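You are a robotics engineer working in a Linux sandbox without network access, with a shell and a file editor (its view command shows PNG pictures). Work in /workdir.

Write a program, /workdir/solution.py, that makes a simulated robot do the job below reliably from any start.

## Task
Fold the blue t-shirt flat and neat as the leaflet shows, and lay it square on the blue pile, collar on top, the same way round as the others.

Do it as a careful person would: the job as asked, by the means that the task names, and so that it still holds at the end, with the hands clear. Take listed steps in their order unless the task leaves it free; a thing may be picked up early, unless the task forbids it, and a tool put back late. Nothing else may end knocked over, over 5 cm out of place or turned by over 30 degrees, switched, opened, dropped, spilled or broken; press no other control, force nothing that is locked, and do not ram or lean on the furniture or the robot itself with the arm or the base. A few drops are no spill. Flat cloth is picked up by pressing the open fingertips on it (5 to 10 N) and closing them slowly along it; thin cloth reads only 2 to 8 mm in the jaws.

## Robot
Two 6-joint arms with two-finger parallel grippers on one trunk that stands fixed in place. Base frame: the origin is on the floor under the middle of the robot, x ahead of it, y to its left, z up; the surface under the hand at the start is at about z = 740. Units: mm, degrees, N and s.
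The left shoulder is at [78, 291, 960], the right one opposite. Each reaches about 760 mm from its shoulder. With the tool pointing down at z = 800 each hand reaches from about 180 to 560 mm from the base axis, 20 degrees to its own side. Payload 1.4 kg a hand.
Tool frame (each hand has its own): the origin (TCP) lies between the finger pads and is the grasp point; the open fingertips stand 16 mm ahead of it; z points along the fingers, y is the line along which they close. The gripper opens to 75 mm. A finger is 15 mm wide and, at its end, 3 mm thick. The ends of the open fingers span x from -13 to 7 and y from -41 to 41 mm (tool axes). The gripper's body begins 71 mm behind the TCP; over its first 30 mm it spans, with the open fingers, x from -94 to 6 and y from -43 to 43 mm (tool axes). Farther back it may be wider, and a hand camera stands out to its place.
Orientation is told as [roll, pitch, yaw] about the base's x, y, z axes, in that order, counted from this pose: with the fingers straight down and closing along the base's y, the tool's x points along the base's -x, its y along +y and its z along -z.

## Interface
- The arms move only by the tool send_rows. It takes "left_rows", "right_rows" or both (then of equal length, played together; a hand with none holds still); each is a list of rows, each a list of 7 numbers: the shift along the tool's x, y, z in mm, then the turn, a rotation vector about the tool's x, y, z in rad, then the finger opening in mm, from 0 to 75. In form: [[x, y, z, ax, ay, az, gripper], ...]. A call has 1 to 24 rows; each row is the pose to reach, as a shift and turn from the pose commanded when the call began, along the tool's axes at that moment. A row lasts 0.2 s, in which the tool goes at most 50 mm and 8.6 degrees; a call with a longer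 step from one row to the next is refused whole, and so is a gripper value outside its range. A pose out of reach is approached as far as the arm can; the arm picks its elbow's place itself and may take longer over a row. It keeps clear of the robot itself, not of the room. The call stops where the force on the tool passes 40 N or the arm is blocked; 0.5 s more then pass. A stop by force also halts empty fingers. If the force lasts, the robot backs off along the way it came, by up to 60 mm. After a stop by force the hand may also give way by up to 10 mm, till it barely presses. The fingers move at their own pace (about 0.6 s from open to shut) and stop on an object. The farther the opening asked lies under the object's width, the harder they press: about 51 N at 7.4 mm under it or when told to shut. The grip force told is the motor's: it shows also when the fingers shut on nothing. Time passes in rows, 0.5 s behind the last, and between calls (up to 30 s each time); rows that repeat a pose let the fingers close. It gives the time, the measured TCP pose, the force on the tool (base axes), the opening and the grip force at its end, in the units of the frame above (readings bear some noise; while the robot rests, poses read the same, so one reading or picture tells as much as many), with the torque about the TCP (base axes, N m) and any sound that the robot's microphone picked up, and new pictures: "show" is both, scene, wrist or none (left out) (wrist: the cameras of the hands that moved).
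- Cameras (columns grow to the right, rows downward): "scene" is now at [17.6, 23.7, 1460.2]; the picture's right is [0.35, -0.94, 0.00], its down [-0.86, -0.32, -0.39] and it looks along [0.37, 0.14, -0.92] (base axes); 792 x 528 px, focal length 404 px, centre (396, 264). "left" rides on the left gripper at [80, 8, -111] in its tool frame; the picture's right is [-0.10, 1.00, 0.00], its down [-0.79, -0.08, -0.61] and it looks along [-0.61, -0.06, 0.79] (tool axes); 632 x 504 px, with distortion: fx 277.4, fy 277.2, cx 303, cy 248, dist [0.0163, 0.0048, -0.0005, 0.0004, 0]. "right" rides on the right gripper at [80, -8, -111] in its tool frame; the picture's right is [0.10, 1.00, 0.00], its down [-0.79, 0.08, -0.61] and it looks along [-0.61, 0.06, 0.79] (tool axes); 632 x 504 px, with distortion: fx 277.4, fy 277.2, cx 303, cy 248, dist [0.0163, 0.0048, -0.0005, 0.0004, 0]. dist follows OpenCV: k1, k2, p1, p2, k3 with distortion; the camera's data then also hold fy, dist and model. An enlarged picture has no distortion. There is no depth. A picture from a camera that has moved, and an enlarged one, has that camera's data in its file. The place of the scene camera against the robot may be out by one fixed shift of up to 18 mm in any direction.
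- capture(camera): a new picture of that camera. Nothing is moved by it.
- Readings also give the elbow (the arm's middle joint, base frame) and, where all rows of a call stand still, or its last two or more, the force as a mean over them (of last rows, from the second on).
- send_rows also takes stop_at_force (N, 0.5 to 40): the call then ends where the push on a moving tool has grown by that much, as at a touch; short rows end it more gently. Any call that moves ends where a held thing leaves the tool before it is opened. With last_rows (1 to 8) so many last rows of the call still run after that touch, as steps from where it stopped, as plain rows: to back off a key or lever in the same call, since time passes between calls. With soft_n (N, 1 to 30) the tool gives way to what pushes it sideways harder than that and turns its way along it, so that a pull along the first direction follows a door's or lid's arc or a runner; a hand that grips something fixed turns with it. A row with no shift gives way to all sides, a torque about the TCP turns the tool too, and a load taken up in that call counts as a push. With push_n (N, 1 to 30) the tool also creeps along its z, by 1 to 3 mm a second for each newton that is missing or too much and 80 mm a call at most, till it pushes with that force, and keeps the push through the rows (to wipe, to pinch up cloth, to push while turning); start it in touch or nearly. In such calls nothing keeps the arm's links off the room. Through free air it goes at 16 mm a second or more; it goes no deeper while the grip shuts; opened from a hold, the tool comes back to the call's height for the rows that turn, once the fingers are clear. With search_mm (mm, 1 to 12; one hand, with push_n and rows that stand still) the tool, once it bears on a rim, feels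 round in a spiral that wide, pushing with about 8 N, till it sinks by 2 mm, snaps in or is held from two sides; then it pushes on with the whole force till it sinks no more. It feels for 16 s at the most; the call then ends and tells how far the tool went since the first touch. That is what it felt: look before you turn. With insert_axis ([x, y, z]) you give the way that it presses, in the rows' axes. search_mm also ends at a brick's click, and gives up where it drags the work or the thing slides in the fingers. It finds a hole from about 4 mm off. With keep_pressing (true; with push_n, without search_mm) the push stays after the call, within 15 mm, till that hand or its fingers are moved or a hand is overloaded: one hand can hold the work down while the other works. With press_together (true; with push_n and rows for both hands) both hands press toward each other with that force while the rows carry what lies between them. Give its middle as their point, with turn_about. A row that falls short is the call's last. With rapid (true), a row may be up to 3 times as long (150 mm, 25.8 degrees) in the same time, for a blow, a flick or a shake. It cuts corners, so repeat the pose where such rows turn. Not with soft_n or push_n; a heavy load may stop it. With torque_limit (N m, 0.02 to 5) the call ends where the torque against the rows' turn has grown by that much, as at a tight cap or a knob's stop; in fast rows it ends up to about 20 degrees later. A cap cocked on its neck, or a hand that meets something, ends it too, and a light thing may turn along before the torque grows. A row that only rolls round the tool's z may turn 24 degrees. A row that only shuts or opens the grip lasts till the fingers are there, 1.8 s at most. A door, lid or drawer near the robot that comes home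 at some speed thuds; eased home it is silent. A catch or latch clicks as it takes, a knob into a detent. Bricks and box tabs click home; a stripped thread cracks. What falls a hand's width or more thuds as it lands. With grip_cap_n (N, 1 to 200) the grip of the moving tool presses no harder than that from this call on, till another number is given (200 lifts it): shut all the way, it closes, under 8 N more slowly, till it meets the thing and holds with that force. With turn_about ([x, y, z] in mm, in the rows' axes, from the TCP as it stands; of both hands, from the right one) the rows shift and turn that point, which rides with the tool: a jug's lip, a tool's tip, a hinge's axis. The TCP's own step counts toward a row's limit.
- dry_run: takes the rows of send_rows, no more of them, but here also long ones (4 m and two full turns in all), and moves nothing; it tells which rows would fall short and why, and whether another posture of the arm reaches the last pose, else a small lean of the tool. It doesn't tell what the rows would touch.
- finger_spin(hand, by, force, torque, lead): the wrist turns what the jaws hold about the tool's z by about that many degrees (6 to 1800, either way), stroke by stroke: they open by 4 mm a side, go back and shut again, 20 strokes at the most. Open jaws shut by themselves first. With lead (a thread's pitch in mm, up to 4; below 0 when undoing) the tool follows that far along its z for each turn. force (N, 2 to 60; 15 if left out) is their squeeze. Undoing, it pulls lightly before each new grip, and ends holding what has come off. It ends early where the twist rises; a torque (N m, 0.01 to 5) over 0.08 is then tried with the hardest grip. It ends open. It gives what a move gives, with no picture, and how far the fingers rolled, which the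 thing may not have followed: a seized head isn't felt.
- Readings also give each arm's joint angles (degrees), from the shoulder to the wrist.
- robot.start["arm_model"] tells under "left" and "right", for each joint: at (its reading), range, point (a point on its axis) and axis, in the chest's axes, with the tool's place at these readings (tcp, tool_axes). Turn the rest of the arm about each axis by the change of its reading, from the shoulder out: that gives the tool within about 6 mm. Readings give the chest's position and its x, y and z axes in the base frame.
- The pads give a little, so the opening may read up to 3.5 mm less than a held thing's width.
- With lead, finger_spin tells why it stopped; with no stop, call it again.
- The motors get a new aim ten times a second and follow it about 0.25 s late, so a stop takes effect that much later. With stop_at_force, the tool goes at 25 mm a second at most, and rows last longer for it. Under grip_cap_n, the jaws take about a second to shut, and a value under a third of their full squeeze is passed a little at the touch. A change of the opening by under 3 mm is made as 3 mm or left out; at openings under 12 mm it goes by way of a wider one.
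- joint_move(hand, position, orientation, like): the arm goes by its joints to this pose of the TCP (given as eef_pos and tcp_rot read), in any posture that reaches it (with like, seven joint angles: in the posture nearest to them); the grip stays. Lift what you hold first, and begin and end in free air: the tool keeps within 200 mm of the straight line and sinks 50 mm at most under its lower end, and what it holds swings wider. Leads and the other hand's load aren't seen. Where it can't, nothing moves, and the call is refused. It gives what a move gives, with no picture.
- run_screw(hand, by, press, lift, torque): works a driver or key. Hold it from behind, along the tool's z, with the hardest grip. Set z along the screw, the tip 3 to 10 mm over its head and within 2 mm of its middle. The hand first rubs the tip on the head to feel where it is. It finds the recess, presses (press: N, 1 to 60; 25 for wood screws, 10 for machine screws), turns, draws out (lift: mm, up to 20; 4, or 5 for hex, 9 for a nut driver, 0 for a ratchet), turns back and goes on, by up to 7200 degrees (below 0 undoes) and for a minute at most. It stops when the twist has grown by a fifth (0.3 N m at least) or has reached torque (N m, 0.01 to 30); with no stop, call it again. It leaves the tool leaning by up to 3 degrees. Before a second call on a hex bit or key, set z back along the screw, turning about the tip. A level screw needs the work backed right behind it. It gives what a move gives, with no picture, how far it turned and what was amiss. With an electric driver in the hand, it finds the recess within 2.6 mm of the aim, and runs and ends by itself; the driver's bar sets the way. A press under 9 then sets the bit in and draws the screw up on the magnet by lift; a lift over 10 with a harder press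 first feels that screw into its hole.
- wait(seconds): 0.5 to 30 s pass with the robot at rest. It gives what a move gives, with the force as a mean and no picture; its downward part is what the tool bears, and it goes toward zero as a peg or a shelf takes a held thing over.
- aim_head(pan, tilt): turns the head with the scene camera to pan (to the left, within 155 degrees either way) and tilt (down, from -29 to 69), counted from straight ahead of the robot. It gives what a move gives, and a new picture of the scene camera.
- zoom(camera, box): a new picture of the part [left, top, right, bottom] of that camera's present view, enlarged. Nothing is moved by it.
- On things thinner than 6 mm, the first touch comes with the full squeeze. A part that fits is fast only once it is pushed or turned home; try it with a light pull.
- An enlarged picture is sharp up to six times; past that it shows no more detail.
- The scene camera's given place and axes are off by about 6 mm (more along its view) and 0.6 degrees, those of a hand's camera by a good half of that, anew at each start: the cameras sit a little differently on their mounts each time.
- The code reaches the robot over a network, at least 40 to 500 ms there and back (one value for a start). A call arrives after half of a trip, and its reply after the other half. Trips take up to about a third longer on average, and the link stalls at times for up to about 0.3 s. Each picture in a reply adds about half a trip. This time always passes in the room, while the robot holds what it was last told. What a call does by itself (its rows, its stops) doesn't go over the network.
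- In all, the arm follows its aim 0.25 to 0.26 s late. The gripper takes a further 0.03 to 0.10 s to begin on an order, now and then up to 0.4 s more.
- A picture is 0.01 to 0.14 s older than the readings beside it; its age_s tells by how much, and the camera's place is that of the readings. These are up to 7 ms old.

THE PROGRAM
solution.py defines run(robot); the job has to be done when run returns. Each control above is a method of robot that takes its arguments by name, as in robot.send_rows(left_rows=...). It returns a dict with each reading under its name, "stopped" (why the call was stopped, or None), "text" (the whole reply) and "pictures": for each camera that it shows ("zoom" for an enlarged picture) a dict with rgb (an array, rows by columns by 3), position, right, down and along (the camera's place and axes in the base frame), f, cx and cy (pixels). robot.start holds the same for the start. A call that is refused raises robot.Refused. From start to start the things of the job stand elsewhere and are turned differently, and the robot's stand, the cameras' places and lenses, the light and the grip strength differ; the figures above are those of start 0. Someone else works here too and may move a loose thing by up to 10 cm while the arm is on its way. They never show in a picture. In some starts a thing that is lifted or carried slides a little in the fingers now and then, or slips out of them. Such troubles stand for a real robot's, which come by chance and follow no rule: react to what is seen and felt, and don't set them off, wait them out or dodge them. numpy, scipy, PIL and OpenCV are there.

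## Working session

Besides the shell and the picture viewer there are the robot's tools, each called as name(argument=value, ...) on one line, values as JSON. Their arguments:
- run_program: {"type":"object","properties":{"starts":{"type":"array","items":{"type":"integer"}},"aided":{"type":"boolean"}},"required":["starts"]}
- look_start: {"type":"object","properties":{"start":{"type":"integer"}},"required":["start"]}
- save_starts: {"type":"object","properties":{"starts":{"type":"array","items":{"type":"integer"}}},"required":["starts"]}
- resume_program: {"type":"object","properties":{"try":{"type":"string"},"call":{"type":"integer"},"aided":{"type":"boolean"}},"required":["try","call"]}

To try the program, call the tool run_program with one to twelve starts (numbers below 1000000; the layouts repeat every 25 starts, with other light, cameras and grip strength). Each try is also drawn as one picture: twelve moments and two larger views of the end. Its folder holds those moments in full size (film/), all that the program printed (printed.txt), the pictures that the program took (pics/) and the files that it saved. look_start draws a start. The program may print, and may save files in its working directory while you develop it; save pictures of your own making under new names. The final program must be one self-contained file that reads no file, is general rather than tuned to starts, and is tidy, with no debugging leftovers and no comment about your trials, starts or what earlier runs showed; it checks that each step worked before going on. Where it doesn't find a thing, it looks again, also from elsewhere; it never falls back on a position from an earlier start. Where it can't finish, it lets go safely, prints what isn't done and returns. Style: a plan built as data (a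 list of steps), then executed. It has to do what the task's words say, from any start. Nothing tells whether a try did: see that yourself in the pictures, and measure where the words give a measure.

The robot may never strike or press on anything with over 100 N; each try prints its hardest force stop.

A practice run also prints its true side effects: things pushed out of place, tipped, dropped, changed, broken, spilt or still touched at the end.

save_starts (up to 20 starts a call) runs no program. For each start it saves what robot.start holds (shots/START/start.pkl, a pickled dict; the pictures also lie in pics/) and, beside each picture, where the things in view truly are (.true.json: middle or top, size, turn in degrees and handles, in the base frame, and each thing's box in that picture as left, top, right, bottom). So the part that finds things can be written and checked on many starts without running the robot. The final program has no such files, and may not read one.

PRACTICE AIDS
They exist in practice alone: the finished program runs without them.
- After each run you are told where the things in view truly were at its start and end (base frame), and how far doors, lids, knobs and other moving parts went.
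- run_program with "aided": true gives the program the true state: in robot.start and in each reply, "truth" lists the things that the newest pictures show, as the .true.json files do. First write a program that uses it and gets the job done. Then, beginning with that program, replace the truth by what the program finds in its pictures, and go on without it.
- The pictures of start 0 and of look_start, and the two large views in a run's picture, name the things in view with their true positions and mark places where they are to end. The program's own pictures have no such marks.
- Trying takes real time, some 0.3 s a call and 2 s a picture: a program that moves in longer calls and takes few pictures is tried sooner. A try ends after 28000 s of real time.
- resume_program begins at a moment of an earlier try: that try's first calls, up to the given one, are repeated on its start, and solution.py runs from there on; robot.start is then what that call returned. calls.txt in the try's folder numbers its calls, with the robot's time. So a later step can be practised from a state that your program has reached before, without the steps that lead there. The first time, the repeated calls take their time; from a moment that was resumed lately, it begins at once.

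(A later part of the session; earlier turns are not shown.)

View /workdir/pics/m.png

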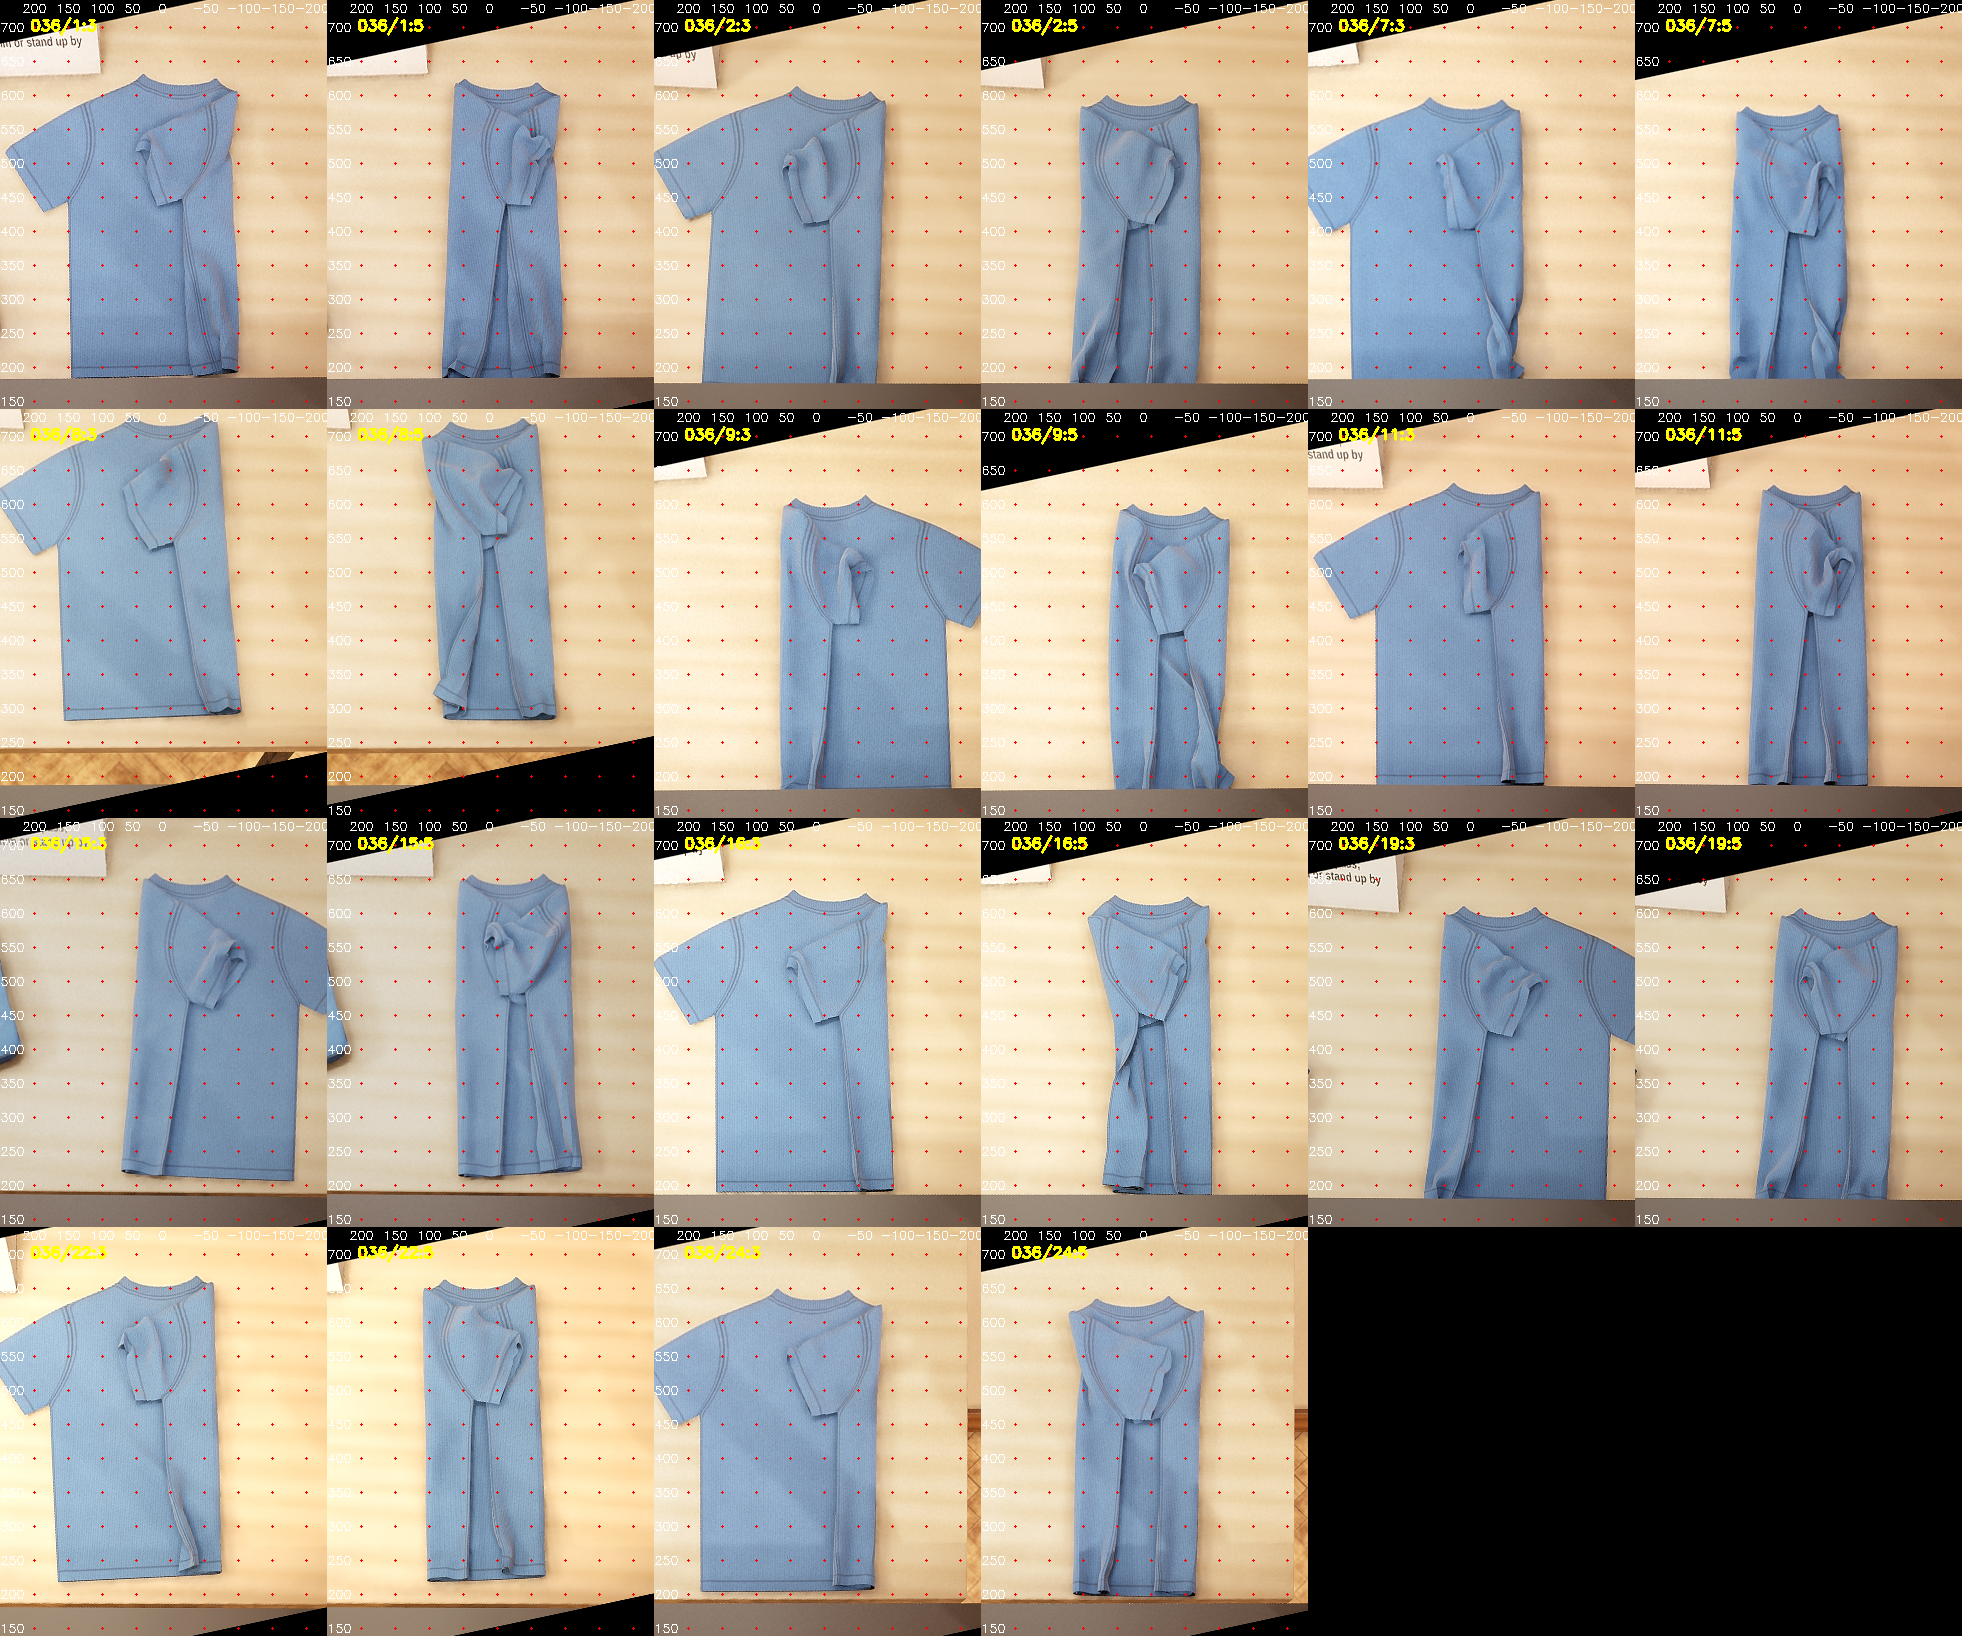

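```bash
cd /workdir/src; wc -l *.py; cat a_core.py
```

```text
  314 a_core.py
  241 b_see.py
  429 c_job.py
   47 dev_head.py
   37 fake.py
   16 mk.py
   14 pin.py
   28 sheet.py
    1 x_dev.py
 1127 total
from collections import namedtuple

import numpy as np
import cv2
from scipy.spatial.transform import Rotation

HANDS = ("left", "right")
SIDE = {"left": 1, "right": -1}
OTHER = {"left": "right", "right": "left"}
UP = np.array([0.0, 0.0, 1.0])
DOWN = np.diag([-1.0, 1.0, -1.0])   # tool axes with the fingers straight down
TABLE = 740.0
ROWS = 24                           # in one call
TIP = 16.0                          # fingertips ahead of the TCP


class Failed(Exception):
    """A step could not be done."""


def vec(*a):
    return np.array(a, float)


def dot(a, b):
    return (a * b).sum(-1)


def heading(deg):
    return vec(np.cos(np.radians(deg)), np.sin(np.radians(deg)), 0)


def wrap(deg, period=360.0):
    return (deg + period / 2) % period - period / 2


def ori(yaw=0.0, tilt=0.0, spin=0.0):
    """Tool axes: fingers down, spun about themselves, tilted to point ahead, then turned by yaw."""
    a = np.stack(np.broadcast_arrays(yaw, -np.asarray(tilt), spin), -1)
    m = Rotation.from_euler("ZYZ", a.reshape(-1, 3), degrees=True).as_matrix()
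    return m.reshape(a.shape[:-1] + (3, 3)) @ DOWN


def turn(axis, deg):
    return Rotation.from_rotvec(np.radians(deg) * np.asarray(axis, float)).as_matrix()


def angle_between(a, b):
    return np.degrees(np.arccos(np.clip(((a * b).sum((-1, -2)) - 1) / 2, -1, 1)))


def blend(a, b, shares):
    """Orientations on the way from a to b (b may be a stack); the shares come last."""
    w = Rotation.from_matrix((a.T @ b).reshape(-1, 3, 3)).as_rotvec()
    w = w[:, None] * np.asarray(shares, float)[:, None]
    return (a @ Rotation.from_rotvec(w.reshape(-1, 3)).as_matrix()).reshape(b.shape[:-2] + (-1, 3, 3))


def pose_between(poses, place):
    """The (tip, axes, gap) at a place along a list of them."""
    i = min(int(place), len(poses) - 2)
    (p0, r0, g0), (p1, r1, g1), share = poses[i], poses[i + 1], place - i
    return p0 + (p1 - p0) * share, blend(r0, r1, [share])[0], g0 + (g1 - g0) * share


# ---------------------------------------------------------------- the arms' shape

SHOULDER_OUT, UPPER, FORE, FORE_UP, WRIST = 20.0, 264.0, 245.0, 60.0, 74.0
WRIST_IN_TOOL = vec(-44.3, 0, -166.3 - TIP)
CAMERA_IN_TOOL = vec(80, 0, -111 - TIP)
PLATE = (vec(-200, -440, 700), vec(166, 440, 840))      # the stand that carries both arms
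HAND_BALLS = np.array([[97, 0, -128, 24], [50, 0, -132, 12], [-15, -22, -102, 24], [-15, 22, -102, 24],
                       [-72, -22, -102, 24], [-72, 22, -102, 24], [-20, -32, -76, 18], [-20, 32, -76, 18],
                       [-44, 0, -141, 36], [-44, 0, -182, 38], [-10, 0, -40, 14]], float)
RADII = np.r_[50, 50, 42, 42, 42, 45, 55, 50, 50, 45, 40, 40, 40, 36, 36, HAND_BALLS[:, 3]]
OUTER = slice(8, None)                                  # forearm, wrist and hand


def arm_base(hand):
    return vec(60, 300 * SIDE[hand], 960)


def posture(hand, tip, axes):
    """Elbow-up solution: joint angles, margin to the joints' ends and balls that cover the arm."""
    tip, x = np.broadcast_arrays(tip, axes[..., 0])
    axes = np.broadcast_to(axes, tip.shape + (3,))
    y, z = axes[..., 1], axes[..., 2]
    base = arm_base(hand)
    wrist = tip + axes @ WRIST_IN_TOOL
    q1 = np.arctan2(wrist[..., 1] - base[1], wrist[..., 0] - base[0])
    out = np.stack([np.cos(q1), np.sin(q1), 0 * q1], -1)
    side = np.cross(UP, out)
    link = z - dot(z, side)[..., None] * side
    link /= np.linalg.norm(link, axis=-1, keepdims=True) + 1e-9
    back = np.cross(link, side)
    shoulder, pitch = base + SHOULDER_OUT * out, wrist - WRIST * link
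    far, high = dot(pitch - shoulder, out), (pitch - shoulder)[..., 2]
    span, fore = np.hypot(far, high), np.hypot(FORE, FORE_UP)
    a = np.arctan2(high, far) + np.arccos(np.clip((UPPER**2 + span**2 - fore**2) / (2 * UPPER * span), -1, 1))
    elbow = shoulder + UPPER * (np.cos(a)[..., None] * out + np.sin(a)[..., None] * UP)
    b = np.arctan2((pitch - elbow)[..., 2], dot(pitch - elbow, out)) - np.arctan2(FORE_UP, FORE)
    q = np.degrees(np.stack([q1, np.pi / 2 - a, a - b, b - np.arctan2(link[..., 2], dot(link, out)),
                             np.arcsin(np.clip(dot(z, side), -1, 1)),
                             np.arctan2(dot(y, back), -dot(x, back))], -1))
    margin = np.minimum((vec(140, 88, 175, 88, 88, 118) - abs(q)).min(-1), (UPPER + fore - span) / 1.5)
    crook = elbow + FORE_UP * (np.cos(b)[..., None] * UP - np.sin(b)[..., None] * out)
    balls = [base - 70 * UP + 0 * out]
    balls += [shoulder + (elbow - shoulder) * t for t in np.linspace(0, 1, 6)]
    balls += [crook + (pitch - crook) * t for t in np.linspace(0, 1, 6)]
    balls += [wrist + 40 * back, wrist + 70 * back]
    on_hand = tip[..., None, :] + np.einsum("...ij,kj->...ki", axes, HAND_BALLS[:, :3])
    return q, margin, np.concatenate([np.stack(balls, -2), on_hand], -2)


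def pose_at(hand, q):
    """Fingertip and tool axes at these joint angles."""
    out, side = heading(q[0]), heading(q[0] + 90)
    upper, fore, link = (turn(side, d) @ out for d in (q[1] - 90, q[1] + q[2] - 90, q[1] + q[2] + q[3] - 90))
    back = np.cross(link, side)
    z = turn(back, q[4]) @ link
    x = turn(z, q[5]) @ -back
    axes = np.stack([x, np.cross(z, x), z], -1)
    wrist = (arm_base(hand) + SHOULDER_OUT * out + UPPER * upper + FORE * fore
             + FORE_UP * np.cross(fore, side) + WRIST * link)
    return wrist - axes @ WRIST_IN_TOOL, axes


def box_gap(points, low, high):
    return np.linalg.norm(np.maximum(np.maximum(low - points, points - high), 0), axis=-1)


def arm_gap(a, b):
    gaps = np.linalg.norm(a[..., :, None, :] - b[..., None, :, :], axis=-1) - RADII[:, None] - RADII
    return gaps.min((-1, -2))


def grid(*ranges):
    return [g.ravel() for g in np.meshgrid(*ranges, indexing="ij")]


class Arms:
    """Moves both hands along fingertip paths that are checked against the robot and the room."""

    def __init__(self, robot):
        self.robot, self.last = robot, robot.start
        self.aim = {h: self.measured(h) for h in HANDS}
        self.gap = {h: min(75.0, self.last[h + "_finger_gap"]) for h in HANDS}
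        self.obstacles, self.ground = {}, dict.fromkeys(HANDS, TABLE)

    def measured(self, hand):
        axes = Rotation.from_euler("xyz", self.last[hand + "_tcp_rot"], degrees=True).as_matrix() @ DOWN
        return np.array(self.last[hand + "_eef_pos"]) + TIP * axes[:, 2], axes

    def balls(self, hand):
        return posture(hand, *self.aim[hand])[2]

    def slack(self, hand, tip, axes):
        """Least room to spare (0 is just enough) to joint ends, stand, table and other things."""
        _, margin, balls = posture(hand, tip, axes)
        outer, radii = balls[..., OUTER, :], RADII[OUTER]
        room = [3 * (margin - 3), (box_gap(outer, *PLATE) - radii).min(-1) - 12,
                (outer[..., :-1, 2] - radii[:-1]).min(-1) - TABLE - 12]
        for centre, frame, half in self.obstacles.values():
            room.append((box_gap((outer - centre) @ frame, -half, half) - radii)[..., :-1].min(-1) - 10)
        return np.min(room, 0), balls

    def choose(self, hand, tips, options, cost, other=None):
        """Index and spare room of the best run of orientations (one per tip): cheap and roomy."""
        order = np.argsort(cost)
        best = (np.inf, None, None)
        for i in range(0, len(order), 100):
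            part = order[i:i + 100]
            if cost[part[0]] >= best[0]:
                break
            room, balls = self.slack(hand, tips[part] if tips.ndim == 3 else tips, options[part])
            room = room.min(-1)
            if other is not None:
                keep = room > -25
                room[keep] = np.minimum(room[keep], (arm_gap(balls[keep], other).min(-1) - 20) / 2)
            total = cost[part] + 0.6 * np.maximum(18 - room, 0) + 20 * np.maximum(-room, 0)
            best = min(best, (total.min(), part[total.argmin()], room[total.argmin()]), key=lambda b: b[0])
        return best[1:]

    def move(self, paths, step=30.0, hold=0, smooth=False, **options):
        """Play {hand: [(tip, axes, gap), ...]} together; None keeps a value. True if played in full."""
        knots = {h: [(*self.aim[h], self.gap[h])] for h in paths}
        for h, path in paths.items():
            for goal in path:
                knots[h].append(tuple(old if new is None else new for new, old in zip(goal, knots[h][-1])))
        spans = np.max([[max(np.linalg.norm(a[0] - b[0]) / step, angle_between(a[1], b[1]) / 7.5, 0.01)
                         for a, b in zip(k, k[1:])] for k in knots.values()], 0)
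        marks = np.r_[0, np.cumsum(spans if smooth else np.ceil(spans - 1e-3))]
        places = np.interp(np.linspace(0, marks[-1], int(np.ceil(marks[-1])) + 1)[1:], marks, np.arange(len(marks)))
        places = np.r_[places, places[-1:].repeat(hold)]
        ROWS = _D.get("film") or 24  # DEV
        for first in range(0, len(places), ROWS):
            poses = {h: [pose_between(knots[h], place) for place in places[first:first + ROWS]] for h in paths}
            self.last = self.robot.send_rows(**{h + "_rows": [self.row(h, *p) for p in poses[h]] for h in paths}, **options)
            cut_short = self.last["stopped"] or "out of reach" in self.last["text"]
            for h in paths:
                tip, axes, self.gap[h] = poses[h][-1]
                self.aim[h] = (tip, axes)
                if cut_short and np.linalg.norm(self.measured(h)[0] - tip) > 4:
                    self.aim[h] = self.measured(h)
            trace(self, paths)  # DEV
            if self.last["stopped"]:
                return False
        return True

    def row(self, hand, tip, axes, gap):
        tip0, axes0 = self.aim[hand]
        shift = axes0.T @ ((tip - TIP * axes[:, 2]) - (tip0 - TIP * axes0[:, 2]))
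        spin = Rotation.from_matrix(axes0.T @ axes).as_rotvec()
        return [*map(float, shift), *map(float, spin), float(np.clip(gap, 0, 75))]

    def shift(self, by, gap=None, **options):
        return self.move({h: [(self.aim[h][0] + d, None, gap)] for h, d in by.items()}, **options)

    def course(self, tips, wanted, shares=None):
        """Poses along {hand: tips}, in which each tool turns as near to its wanted axes as there is room."""
        turns = np.stack(grid(*[np.arange(-75, 76, 15.0)] * 3), -1)
        turns = turns[np.linalg.norm(turns, axis=1) <= 100]
        hands, poses = list(tips), {}
        balls = {h: None if h in tips else self.balls(h) for h in HANDS}
        for h in hands + hands[:-1]:
            ends = Rotation.from_rotvec(np.radians(turns)).as_matrix() @ wanted[h]
            options = blend(self.aim[h][1], ends, np.linspace(0, 1, len(tips[h]) + 1)[1:] if shares is None else shares)
            i, room = self.choose(h, tips[h], options, np.linalg.norm(turns, axis=1), balls[OTHER[h]])
            log("course", h, turns[i], "room", round(room))  # DEV
            balls[h] = posture(h, tips[h], options[i])[2]
            poses[h] = [(tip, axes, None) for tip, axes in zip(tips[h], options[i])]
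        return poses

    def lift(self, hands, height=55.0):
        tips = {h: self.aim[h][0] + np.outer([0.5, 1], height * UP) for h in hands}
        return self.move(self.course(tips, {h: self.aim[h][1] for h in hands}), step=20)

    def press(self, hands, force=4.5):
        """Lower the fingertips till each hand bears on what lies below, and note the height felt there."""
        free = {h: min(self.last[h + "_force"][2], 1.0) for h in hands}
        stride = {h: np.clip(np.hypot(*(self.aim[h][0] - arm_base(h))[:2]) / 150, 2, 3.5) for h in hands}
        for _ in range(16):
            load = {h: self.last[h + "_force"][2] - free[h] for h in hands}
            steps = {h: -stride[h] * (1 if load[h] < force - 2.5 else 0.5) * UP for h in hands if load[h] < force}
            if not steps:
                for h in hands:
                    self.ground[h] = self.measured(h)[0][2] - self.droop(h, self.gap[h])
                return
            self.shift(steps)
            free.update({h: -np.inf for h in hands if h not in steps})
        raise Failed("the fingertips did not meet the table")

    def droop(self, hand, gap):
        """How far the lower fingertip stands under the point between the two."""
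        return abs(self.aim[hand][1][2, 1]) * gap / 2

    def holds(self, hand, least=0.3):
        return self.gap[hand] == 0 and self.last[hand + "_finger_gap"] > least

    def routes(self, hand, goal, count=12):
        """Ways to the goal by the joints, straight or by a raised pose, the shortest first."""
        q0, q1 = posture(hand, *self.aim[hand])[0], posture(hand, *goal)[0]
        stations = [[]]
        for reach, height, tilt in ((330, 900, 10), (420, 900, 20), (280, 960, 5), (480, 950, 35)):
            def raised(q, spin):
                tip = (arm_base(hand) + reach * heading(q[0])) * vec(1, 1, 0) + height * UP
                return np.r_[posture(hand, tip, ori(q[0], tilt))[0][:5], spin]
            stations += [[raised((q0 + q1) / 2, (q0[5] + q1[5]) / 2)], [raised(q1, q1[5])], [raised(q0, q0[5])],
                         [raised(q0, q0[5]), raised(q1, q1[5])]]
        found = []
        for via in stations:
            knots = np.array([q0, *via, q1])
            length = np.r_[0, np.cumsum(np.linalg.norm(np.diff(knots, axis=0) * vec(2, 1, 1, .6, .6, .4), axis=1) + 1e-6)]
            at = np.linspace(0, length[-1], count + 1)[1:]
            poses = [pose_at(hand, q) for q in np.stack([np.interp(at, length, k) for k in knots.T], -1)]
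            tips, axes = np.array([p[0] for p in poses]), np.array([p[1] for p in poses])
            room, balls = self.slack(hand, tips, axes)
            floor = min(self.aim[hand][0][2], goal[0][2], TABLE + 110) - 4
            ends = min(self.slack(hand, *self.aim[hand])[0], room[-1], 0)
            found.append((min(room.min() - ends + 3, tips[:, 2].min() - floor, 0), length[-1], poses, balls))
        return sorted(found, key=lambda r: (-r[0], r[1]))

    def travel(self, goals, gap=None, tries=3):
        """Take the hands through free air to {hand: (tip, axes)}, together where that is clear."""
        goals = {h: g for h, g in goals.items()
                 if np.linalg.norm(g[0] - self.aim[h][0]) > 1 or angle_between(g[1], self.aim[h][1]) > 1}
        if not goals:
            return
        ways = {h: self.routes(h, g)[:4] if (g := goals.get(h)) else [(0, 0, None, self.balls(h)[None])]
                for h in HANDS}
        plans = []
        for a in ways["left"]:
            for b in ways["right"]:
                for extra, order, pairs in (
                        (0, [HANDS], [(a[3], b[3])]),
                        (100, [HANDS[:1], HANDS[1:]], [(a[3], self.balls("right")), (a[3][-1], b[3])]),
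                        (100, [HANDS[1:], HANDS[:1]], [(self.balls("left"), b[3]), (a[3], b[3][-1])])):
                    room = min(a[0], b[0], *(arm_gap(*p).min() - 15 for p in pairs))
                    plans.append((-room, a[1] + b[1] + extra, order, {"left": a[2], "right": b[2]}))
        lack, _, order, poses = min(plans, key=lambda p: p[:2])
        if lack > 0 or len(order) > 1: log("travel lack", lack, order)  # DEV
        if lack > 12:
            raise Failed("no clear way for the arms")
        for group in order:
            paths = {h: [(*p, (gap or {}).get(h)) for p in poses[h]] for h in group if h in goals}
            if paths and not self.move(paths, step=48, smooth=True):
                if tries == 1:
                    raise Failed("an arm was stopped on its way")
                self.lift(list(paths), 30)
                return self.travel(goals, gap, tries - 1)
        astray = [h for h in goals if np.linalg.norm(self.measured(h)[0] - goals[h][0]) > 7]
        if astray and tries > 1:
            self.aim.update({h: self.measured(h) for h in astray})
            self.travel(goals, gap, 1)
```

```bash
cd /workdir/src; cat b_see.py
```

```text
# ---------------------------------------------------------------- the shirt's shape

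class Spot:
    """A place on the table with a direction: u runs from hem to collar, v to the left of that."""

    def __init__(self, point, angle):
        self.point, self.angle = vec(point[0], point[1], TABLE), float(angle)
        self.u, self.v = heading(angle), heading(angle + 90)

    def at(self, u, v=0.0, z=0.0):
        return self.point + sum(np.multiply.outer(*pair) for pair in ((u, self.u), (v, self.v), (z, UP)))

    def moved(self, u, v=0.0, by=0.0):
        return Spot(self.at(u, v), self.angle + by)

    def local(self, point):
        return (point - self.point) @ self.u, (point - self.point) @ self.v

    def corners(self, u, v, z=0.0):
        return self.at(*grid([-u, u], [-v, v], [0, z]))

    def __repr__(self):  # DEV
        return f"Spot(({self.point[0]:.1f},{self.point[1]:.1f}),{self.angle:.1f})"  # DEV


def polyline(corners, step=8.0):
    corners = np.array(corners, float)
    return np.concatenate([np.linspace(a, b, int(np.linalg.norm(b - a) / step) + 1, endpoint=False)
                           for a, b in zip(corners, corners[1:])])


NECK = 434.0                        # from the hem to the back of the neck
LEFT_HALF = polyline([(0, 0), (0, 166), (260, 165), (247, 200), (337, 256), (404, 137), (431, 72),
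                      (445, 52), (436, 30), (NECK, 0)], 4)
OUTLINE = np.r_[LEFT_HALF, LEFT_HALF * (1, -1)][::2]
BLUE, YELLOW, RED, WHITE = range(4)
PRINT = np.array([(u, v + middle, ink) for ink, middle in ((YELLOW, 41), (RED, 0), (WHITE, -41))
                  for u in (-16, -6, 6, 16) for v in (-13, 0, 13)]
                 + [(u, v, YELLOW) for u in (34, 42) for v in (-40, 0, 40)]
                 + [(u, v + side, BLUE) for u in (27, 38) for v in (-40, 0, 40) for side in (-14, 14)]
                 + [(-24, v, BLUE) for v in range(-50, 51, 20)]
                 + [(u, v, BLUE) for u in (-12, 0, 12) for v in (-65, 65)], float)
PILE = (115.0, 95.0, 42.0)          # half length, half width and height
PRINT_TO_PILE = 48.0                # from the print of the top shirt to the pile's middle


# ---------------------------------------------------------------- seeing

def project(cam, points):
    d = points - cam["position"]
    depth = np.maximum(d @ cam["along"], 1.0)
    return np.stack([cam["cx"] + cam["f"] * (d @ cam["right"]) / depth,
                     cam["cy"] + cam["f"] * (d @ cam["down"]) / depth], -1)


def cast(cam, pixels, z):
    """Where the rays through these pixels meet the height z."""
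    rays = (cam["along"] + (pixels[..., :1] - cam["cx"]) / cam["f"] * cam["right"]
            + (pixels[..., 1:] - cam["cy"]) / cam["f"] * cam["down"])
    return cam["position"] + rays * ((z - cam["position"][2]) / rays[..., 2:])


def blue(rgb):
    c = cv2.GaussianBlur(rgb.astype(np.float32), (0, 0), 0.8)
    return (c[..., 2] - c[..., 0]) / (c[..., 2] + c[..., 0] + 25) > 0.06


def opened(mask, size):
    return cv2.morphologyEx(mask.astype(np.uint8), cv2.MORPH_OPEN, np.ones((size, size)))


def outlines(mask):
    return cv2.findContours(mask, cv2.RETR_EXTERNAL, cv2.CHAIN_APPROX_NONE)[0]


class View:
    """A picture redrawn as seen from above at one height; pixel [i, j] is i mm ahead, j to the left."""

    CORNER, SIZE = vec(100, -560, 0), (760, 1300)

    def __init__(self, cam, height):
        self.cam, self.z = cam, TABLE + height
        lens = np.array([[cam["f"], 0, cam["cx"]], [0, cam["f"], cam["cy"]], [0, 0, 1]], float)
        plane = np.c_[vec(0, 1, 0), vec(1, 0, 0), self.CORNER + self.z * UP - cam["position"]]
        warp = lens @ np.array([cam["right"], cam["down"], cam["along"]]) @ plane
        self.rgb = cv2.warpPerspective(cam["rgb"], warp, self.SIZE[::-1], flags=cv2.INTER_LINEAR | cv2.WARP_INVERSE_MAP)
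        mask = opened(blue(self.rgb), 3)
        self.blue = mask > 0
        self.cloth = cv2.drawContours(mask, outlines(mask), -1, 1, -1)
        self.hidden_to = cast(cam, project(cam, vec(PLATE[1][0], 0, PLATE[1][2])), self.z)[0] + 10

    def index(self, points):
        ij = np.clip(np.rint(points - self.CORNER)[..., :2], 0, np.array(self.SIZE) - 1).astype(int)
        return ij[..., 0], ij[..., 1]

    def shadow(self, corners):
        """The part of the view that a body with these corners covers."""
        seen = cast(self.cam, project(self.cam, corners), self.z) - self.CORNER
        return cv2.convexHull(seen[:, 1::-1].astype(np.int32))

    def without(self, pile):
        cv2.fillConvexPoly(self.cloth, self.shadow(pile.corners(PILE[0] + 12, PILE[1] + 12, PILE[2])), 0)
        return self

    def piece(self):
        """Outline of the largest piece of cloth."""
        found = max(outlines(self.cloth), key=cv2.contourArea, default=None)
        if found is None or cv2.contourArea(found) < 20000:
            raise Failed("the shirt is not in sight")
        return self.CORNER + np.c_[found[:, 0, ::-1], np.full(len(found), TABLE)]

    def reach(self, starts, direction, limit=480):
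        """How far the cloth goes on from each start."""
        on = self.cloth[self.index(starts[..., None, :] + np.arange(limit)[:, None] * direction)]
        return on.argmin(-1) - 0.5

    def band(self, spot, stations):
        """The spot, set on the middle line of a band of cloth, and the band's widths at these stations."""
        for _ in range(2):
            left, right = (self.reach(spot.at(stations), s * spot.v) for s in (1, -1))
            slope, offset = np.polyfit(stations, (left - right) / 2, 1)
            spot = spot.moved(0, offset, np.degrees(np.arctan(slope)))
        return spot, left + right

    def match(self, score, marks, guess, reach, swing, turn_step=3.0):
        """The spot near the guess where the marks (u, v, layer) gather the most score, and its mean."""
        layer, step = marks[:, 2].astype(int), 6.0
        for _ in range(4):
            dx, dy = grid(*[np.arange(-np.ceil(reach / step), np.ceil(reach / step) + 1) * step] * 2)
            shifts, best = np.c_[dx, dy, 0 * dx], (-np.inf, None)
            for by in np.arange(-swing, swing + 1e-6, turn_step or 1):
                spot = guess.moved(0, 0, by)
                total = score[(layer, *self.index(spot.at(marks[:, 0], marks[:, 1]) + shifts[:, None]))].mean(1)
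                if total.max() > best[0]:
                    best = (total.max(), Spot(spot.point + shifts[total.argmax()], spot.angle))
            guess, reach, swing, step, turn_step = best[1], 1.5 * step, 1.6 * turn_step, step / 2.5, turn_step / 2.5
        return guess, best[0]

    def match_outline(self, outline, guess, reach=60, swing=15):
        rim = self.cloth - cv2.erode(self.cloth, np.ones((3, 3), np.uint8))
        rim[:max(int(self.hidden_to - self.CORNER[0]), 0)] = 0
        near = np.maximum(1 - cv2.distanceTransform(1 - rim, cv2.DIST_L2, 3) / 9, 0)
        return self.match(near[None], np.c_[outline, np.zeros(len(outline))], guess, reach, swing)

    def match_edge(self, edge, guess, hidden):
        """The spot at which this stretch of the outline has cloth on its right and none on its left."""
        along = np.gradient(edge, axis=0)
        out = along[:, ::-1] * (-1, 1) / np.linalg.norm(along, axis=1, keepdims=True) * np.sign(edge[:, 1:].mean())
        marks = np.concatenate([np.c_[edge + depth * out, np.full(len(edge), depth > 0)] for depth in (-7, -4, -1.5, 1.5, 4, 7)])
        cloth = cv2.GaussianBlur(self.blue.astype(np.float32), (0, 0), 1.5)
        cv2.fillConvexPoly(cloth, self.shadow(hidden), 0.5)
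        in_view = np.tile(cloth[self.index(guess.at(*edge.T))] != 0.5, 6)
        return self.match(np.array([cloth, 1 - cloth]), marks[in_view], guess, 24, 0, 0)

    def inks(self):
        r, g, b = np.moveaxis(cv2.GaussianBlur(self.rgb.astype(np.float32), (0, 0), 1.0), -1, 0)
        inked = (cv2.morphologyEx(self.cloth, cv2.MORPH_CLOSE, np.ones((25, 25))) > 0) & ~self.blue & (r > 90)
        red = inked & (r - g > np.maximum(0.17 * r, g - b))
        yellow = inked & (g - b > np.maximum(0.2 * r, r - g))
        layers = [self.blue, yellow, red, inked & ~red & ~yellow]
        return np.array([cv2.GaussianBlur(m.astype(np.float32), (0, 0), 3.0) for m in layers])

    def match_print(self, guess, reach, swing):
        """The three coloured blocks on the chest: the middle of the red one."""
        return self.match(self.inks(), PRINT, guess, reach, swing)

    def find_print(self):
        """The same, wherever it lies."""
        inks = self.inks()
        centres = cv2.connectedComponentsWithStats(opened(inks[RED] > 0.5, 9))[3][1:]
        found = [self.match(inks, PRINT, Spot(self.CORNER[:2] + c[::-1], 0), 12, 180) for c in centres]
        return max(found, key=lambda f: f[1], default=(None, 0))


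def camera(picture, error=0.0):
    cam = {key: np.asarray(picture[key]) for key in ("rgb", "right", "down", "along", "f", "cx", "cy")}
    return {**cam, "position": np.array(picture["position"], float) - error}


def mount_error(cam, tip, axes, gap, reach=28):
    """By how many pixels a hand's camera shows its own open fingertips off their place."""
    errors = []
    for side in (1, -1):
        place = project(cam, tip + axes @ vec(7, side * (gap / 2 + 1.5), 0))
        column, row = place.astype(int) - reach
        seen = cam["rgb"][row:row + 3 * reach, column:column + 2 * reach]
        level = np.where(blue(seen), 255, seen.max(-1))
        dark = opened(level < 2 * max(np.percentile(level, 8), 25), 3)
        finger = max(outlines(dark), key=cv2.contourArea, default=np.zeros((1, 1, 2)))[:, 0]
        errors.append(finger[finger[:, 1] < finger[:, 1].min() + 2].mean(0) + (column, row) - place)
    log("mount", *errors)  # DEV
    return np.mean(errors, 0) * (np.linalg.norm(errors[0] - errors[1]) < 14)


class Eyes:
    """The cameras, with their places corrected by where they see the fingers."""

    def __init__(self, robot, arms):
        self.robot, self.arms, self.error, self.whole = robot, arms, np.zeros(3), None
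        if robot.start["clock"] > 1: self.mounts = None; return  # DEV
        self.mounts = {h: mount_error(camera(robot.start["pictures"][h]), *arms.measured(h), arms.gap[h]) for h in HANDS}

    def corrected(self, picture):
        return camera(picture, self.error)

    def edge_near(self, hand, edge, guess):
        """Where the hand's latest picture shows this stretch of the shirt's outline."""
        tip, axes = self.arms.measured(hand)
        half = self.arms.gap[hand] / 2
        body = [(8, side * y, z) for side in (1, -1) for y, z in ((half + 5, 2), (half + 30, -55), (60, -75))]
        cam = camera(self.arms.last["pictures"][hand])
        cam["cx"], cam["cy"] = self.mounts[hand] + (cam["cx"], cam["cy"])
        return View(cam, 3).match_edge(edge, guess, tip + np.array(body) @ axes.T)

    def aim(self, pan, tilt):
        self.whole = self.robot.aim_head(pan=pan, tilt=tilt)["pictures"]["scene"]

    def zoom(self, points):
        """An enlarged picture that takes in these points."""
        pixels, size = project(self.corrected(self.whole), points), np.array(self.whole["rgb"].shape[1::-1])
        half = min((np.ptp(pixels, axis=0) / size).max(), 1.0) * size / 2
        middle = np.clip((pixels.min(0) + pixels.max(0)) / 2, half, size - half)
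        box = [int(round(edge)) for edge in np.r_[middle - half, middle + half]]
        return self.robot.zoom(camera="scene", box=box)["pictures"]["zoom"]

    def view(self, points, height):
        return View(self.corrected(self.zoom(points)), height)

    def fingertip_error(self, tip, axes):
        """How far from its reading a shut fingertip is seen, where it stands out against blue cloth."""
        cam = self.corrected(self.zoom(Spot(tip, 0).corners(55, 55) + (tip[2] - TABLE) * UP))
        rows, columns = np.nonzero(opened(~blue(cam["rgb"]), 5))
        seen = cast(cam, np.c_[columns, rows], tip[2]) - tip
        along = tip - cast(cam, project(cam, tip - 10 * axes[:, 2]), tip[2])
        seen = seen[np.linalg.norm(seen, axis=1) < 45]
        depth = seen @ along / np.linalg.norm(along)
        if len(seen) < 500 or depth.max() > 38:
            return None
        return seen[depth > depth.max() - 2].mean(0) + vec(4.5, 1.7, 0)    # the edge that shows is the near one
```

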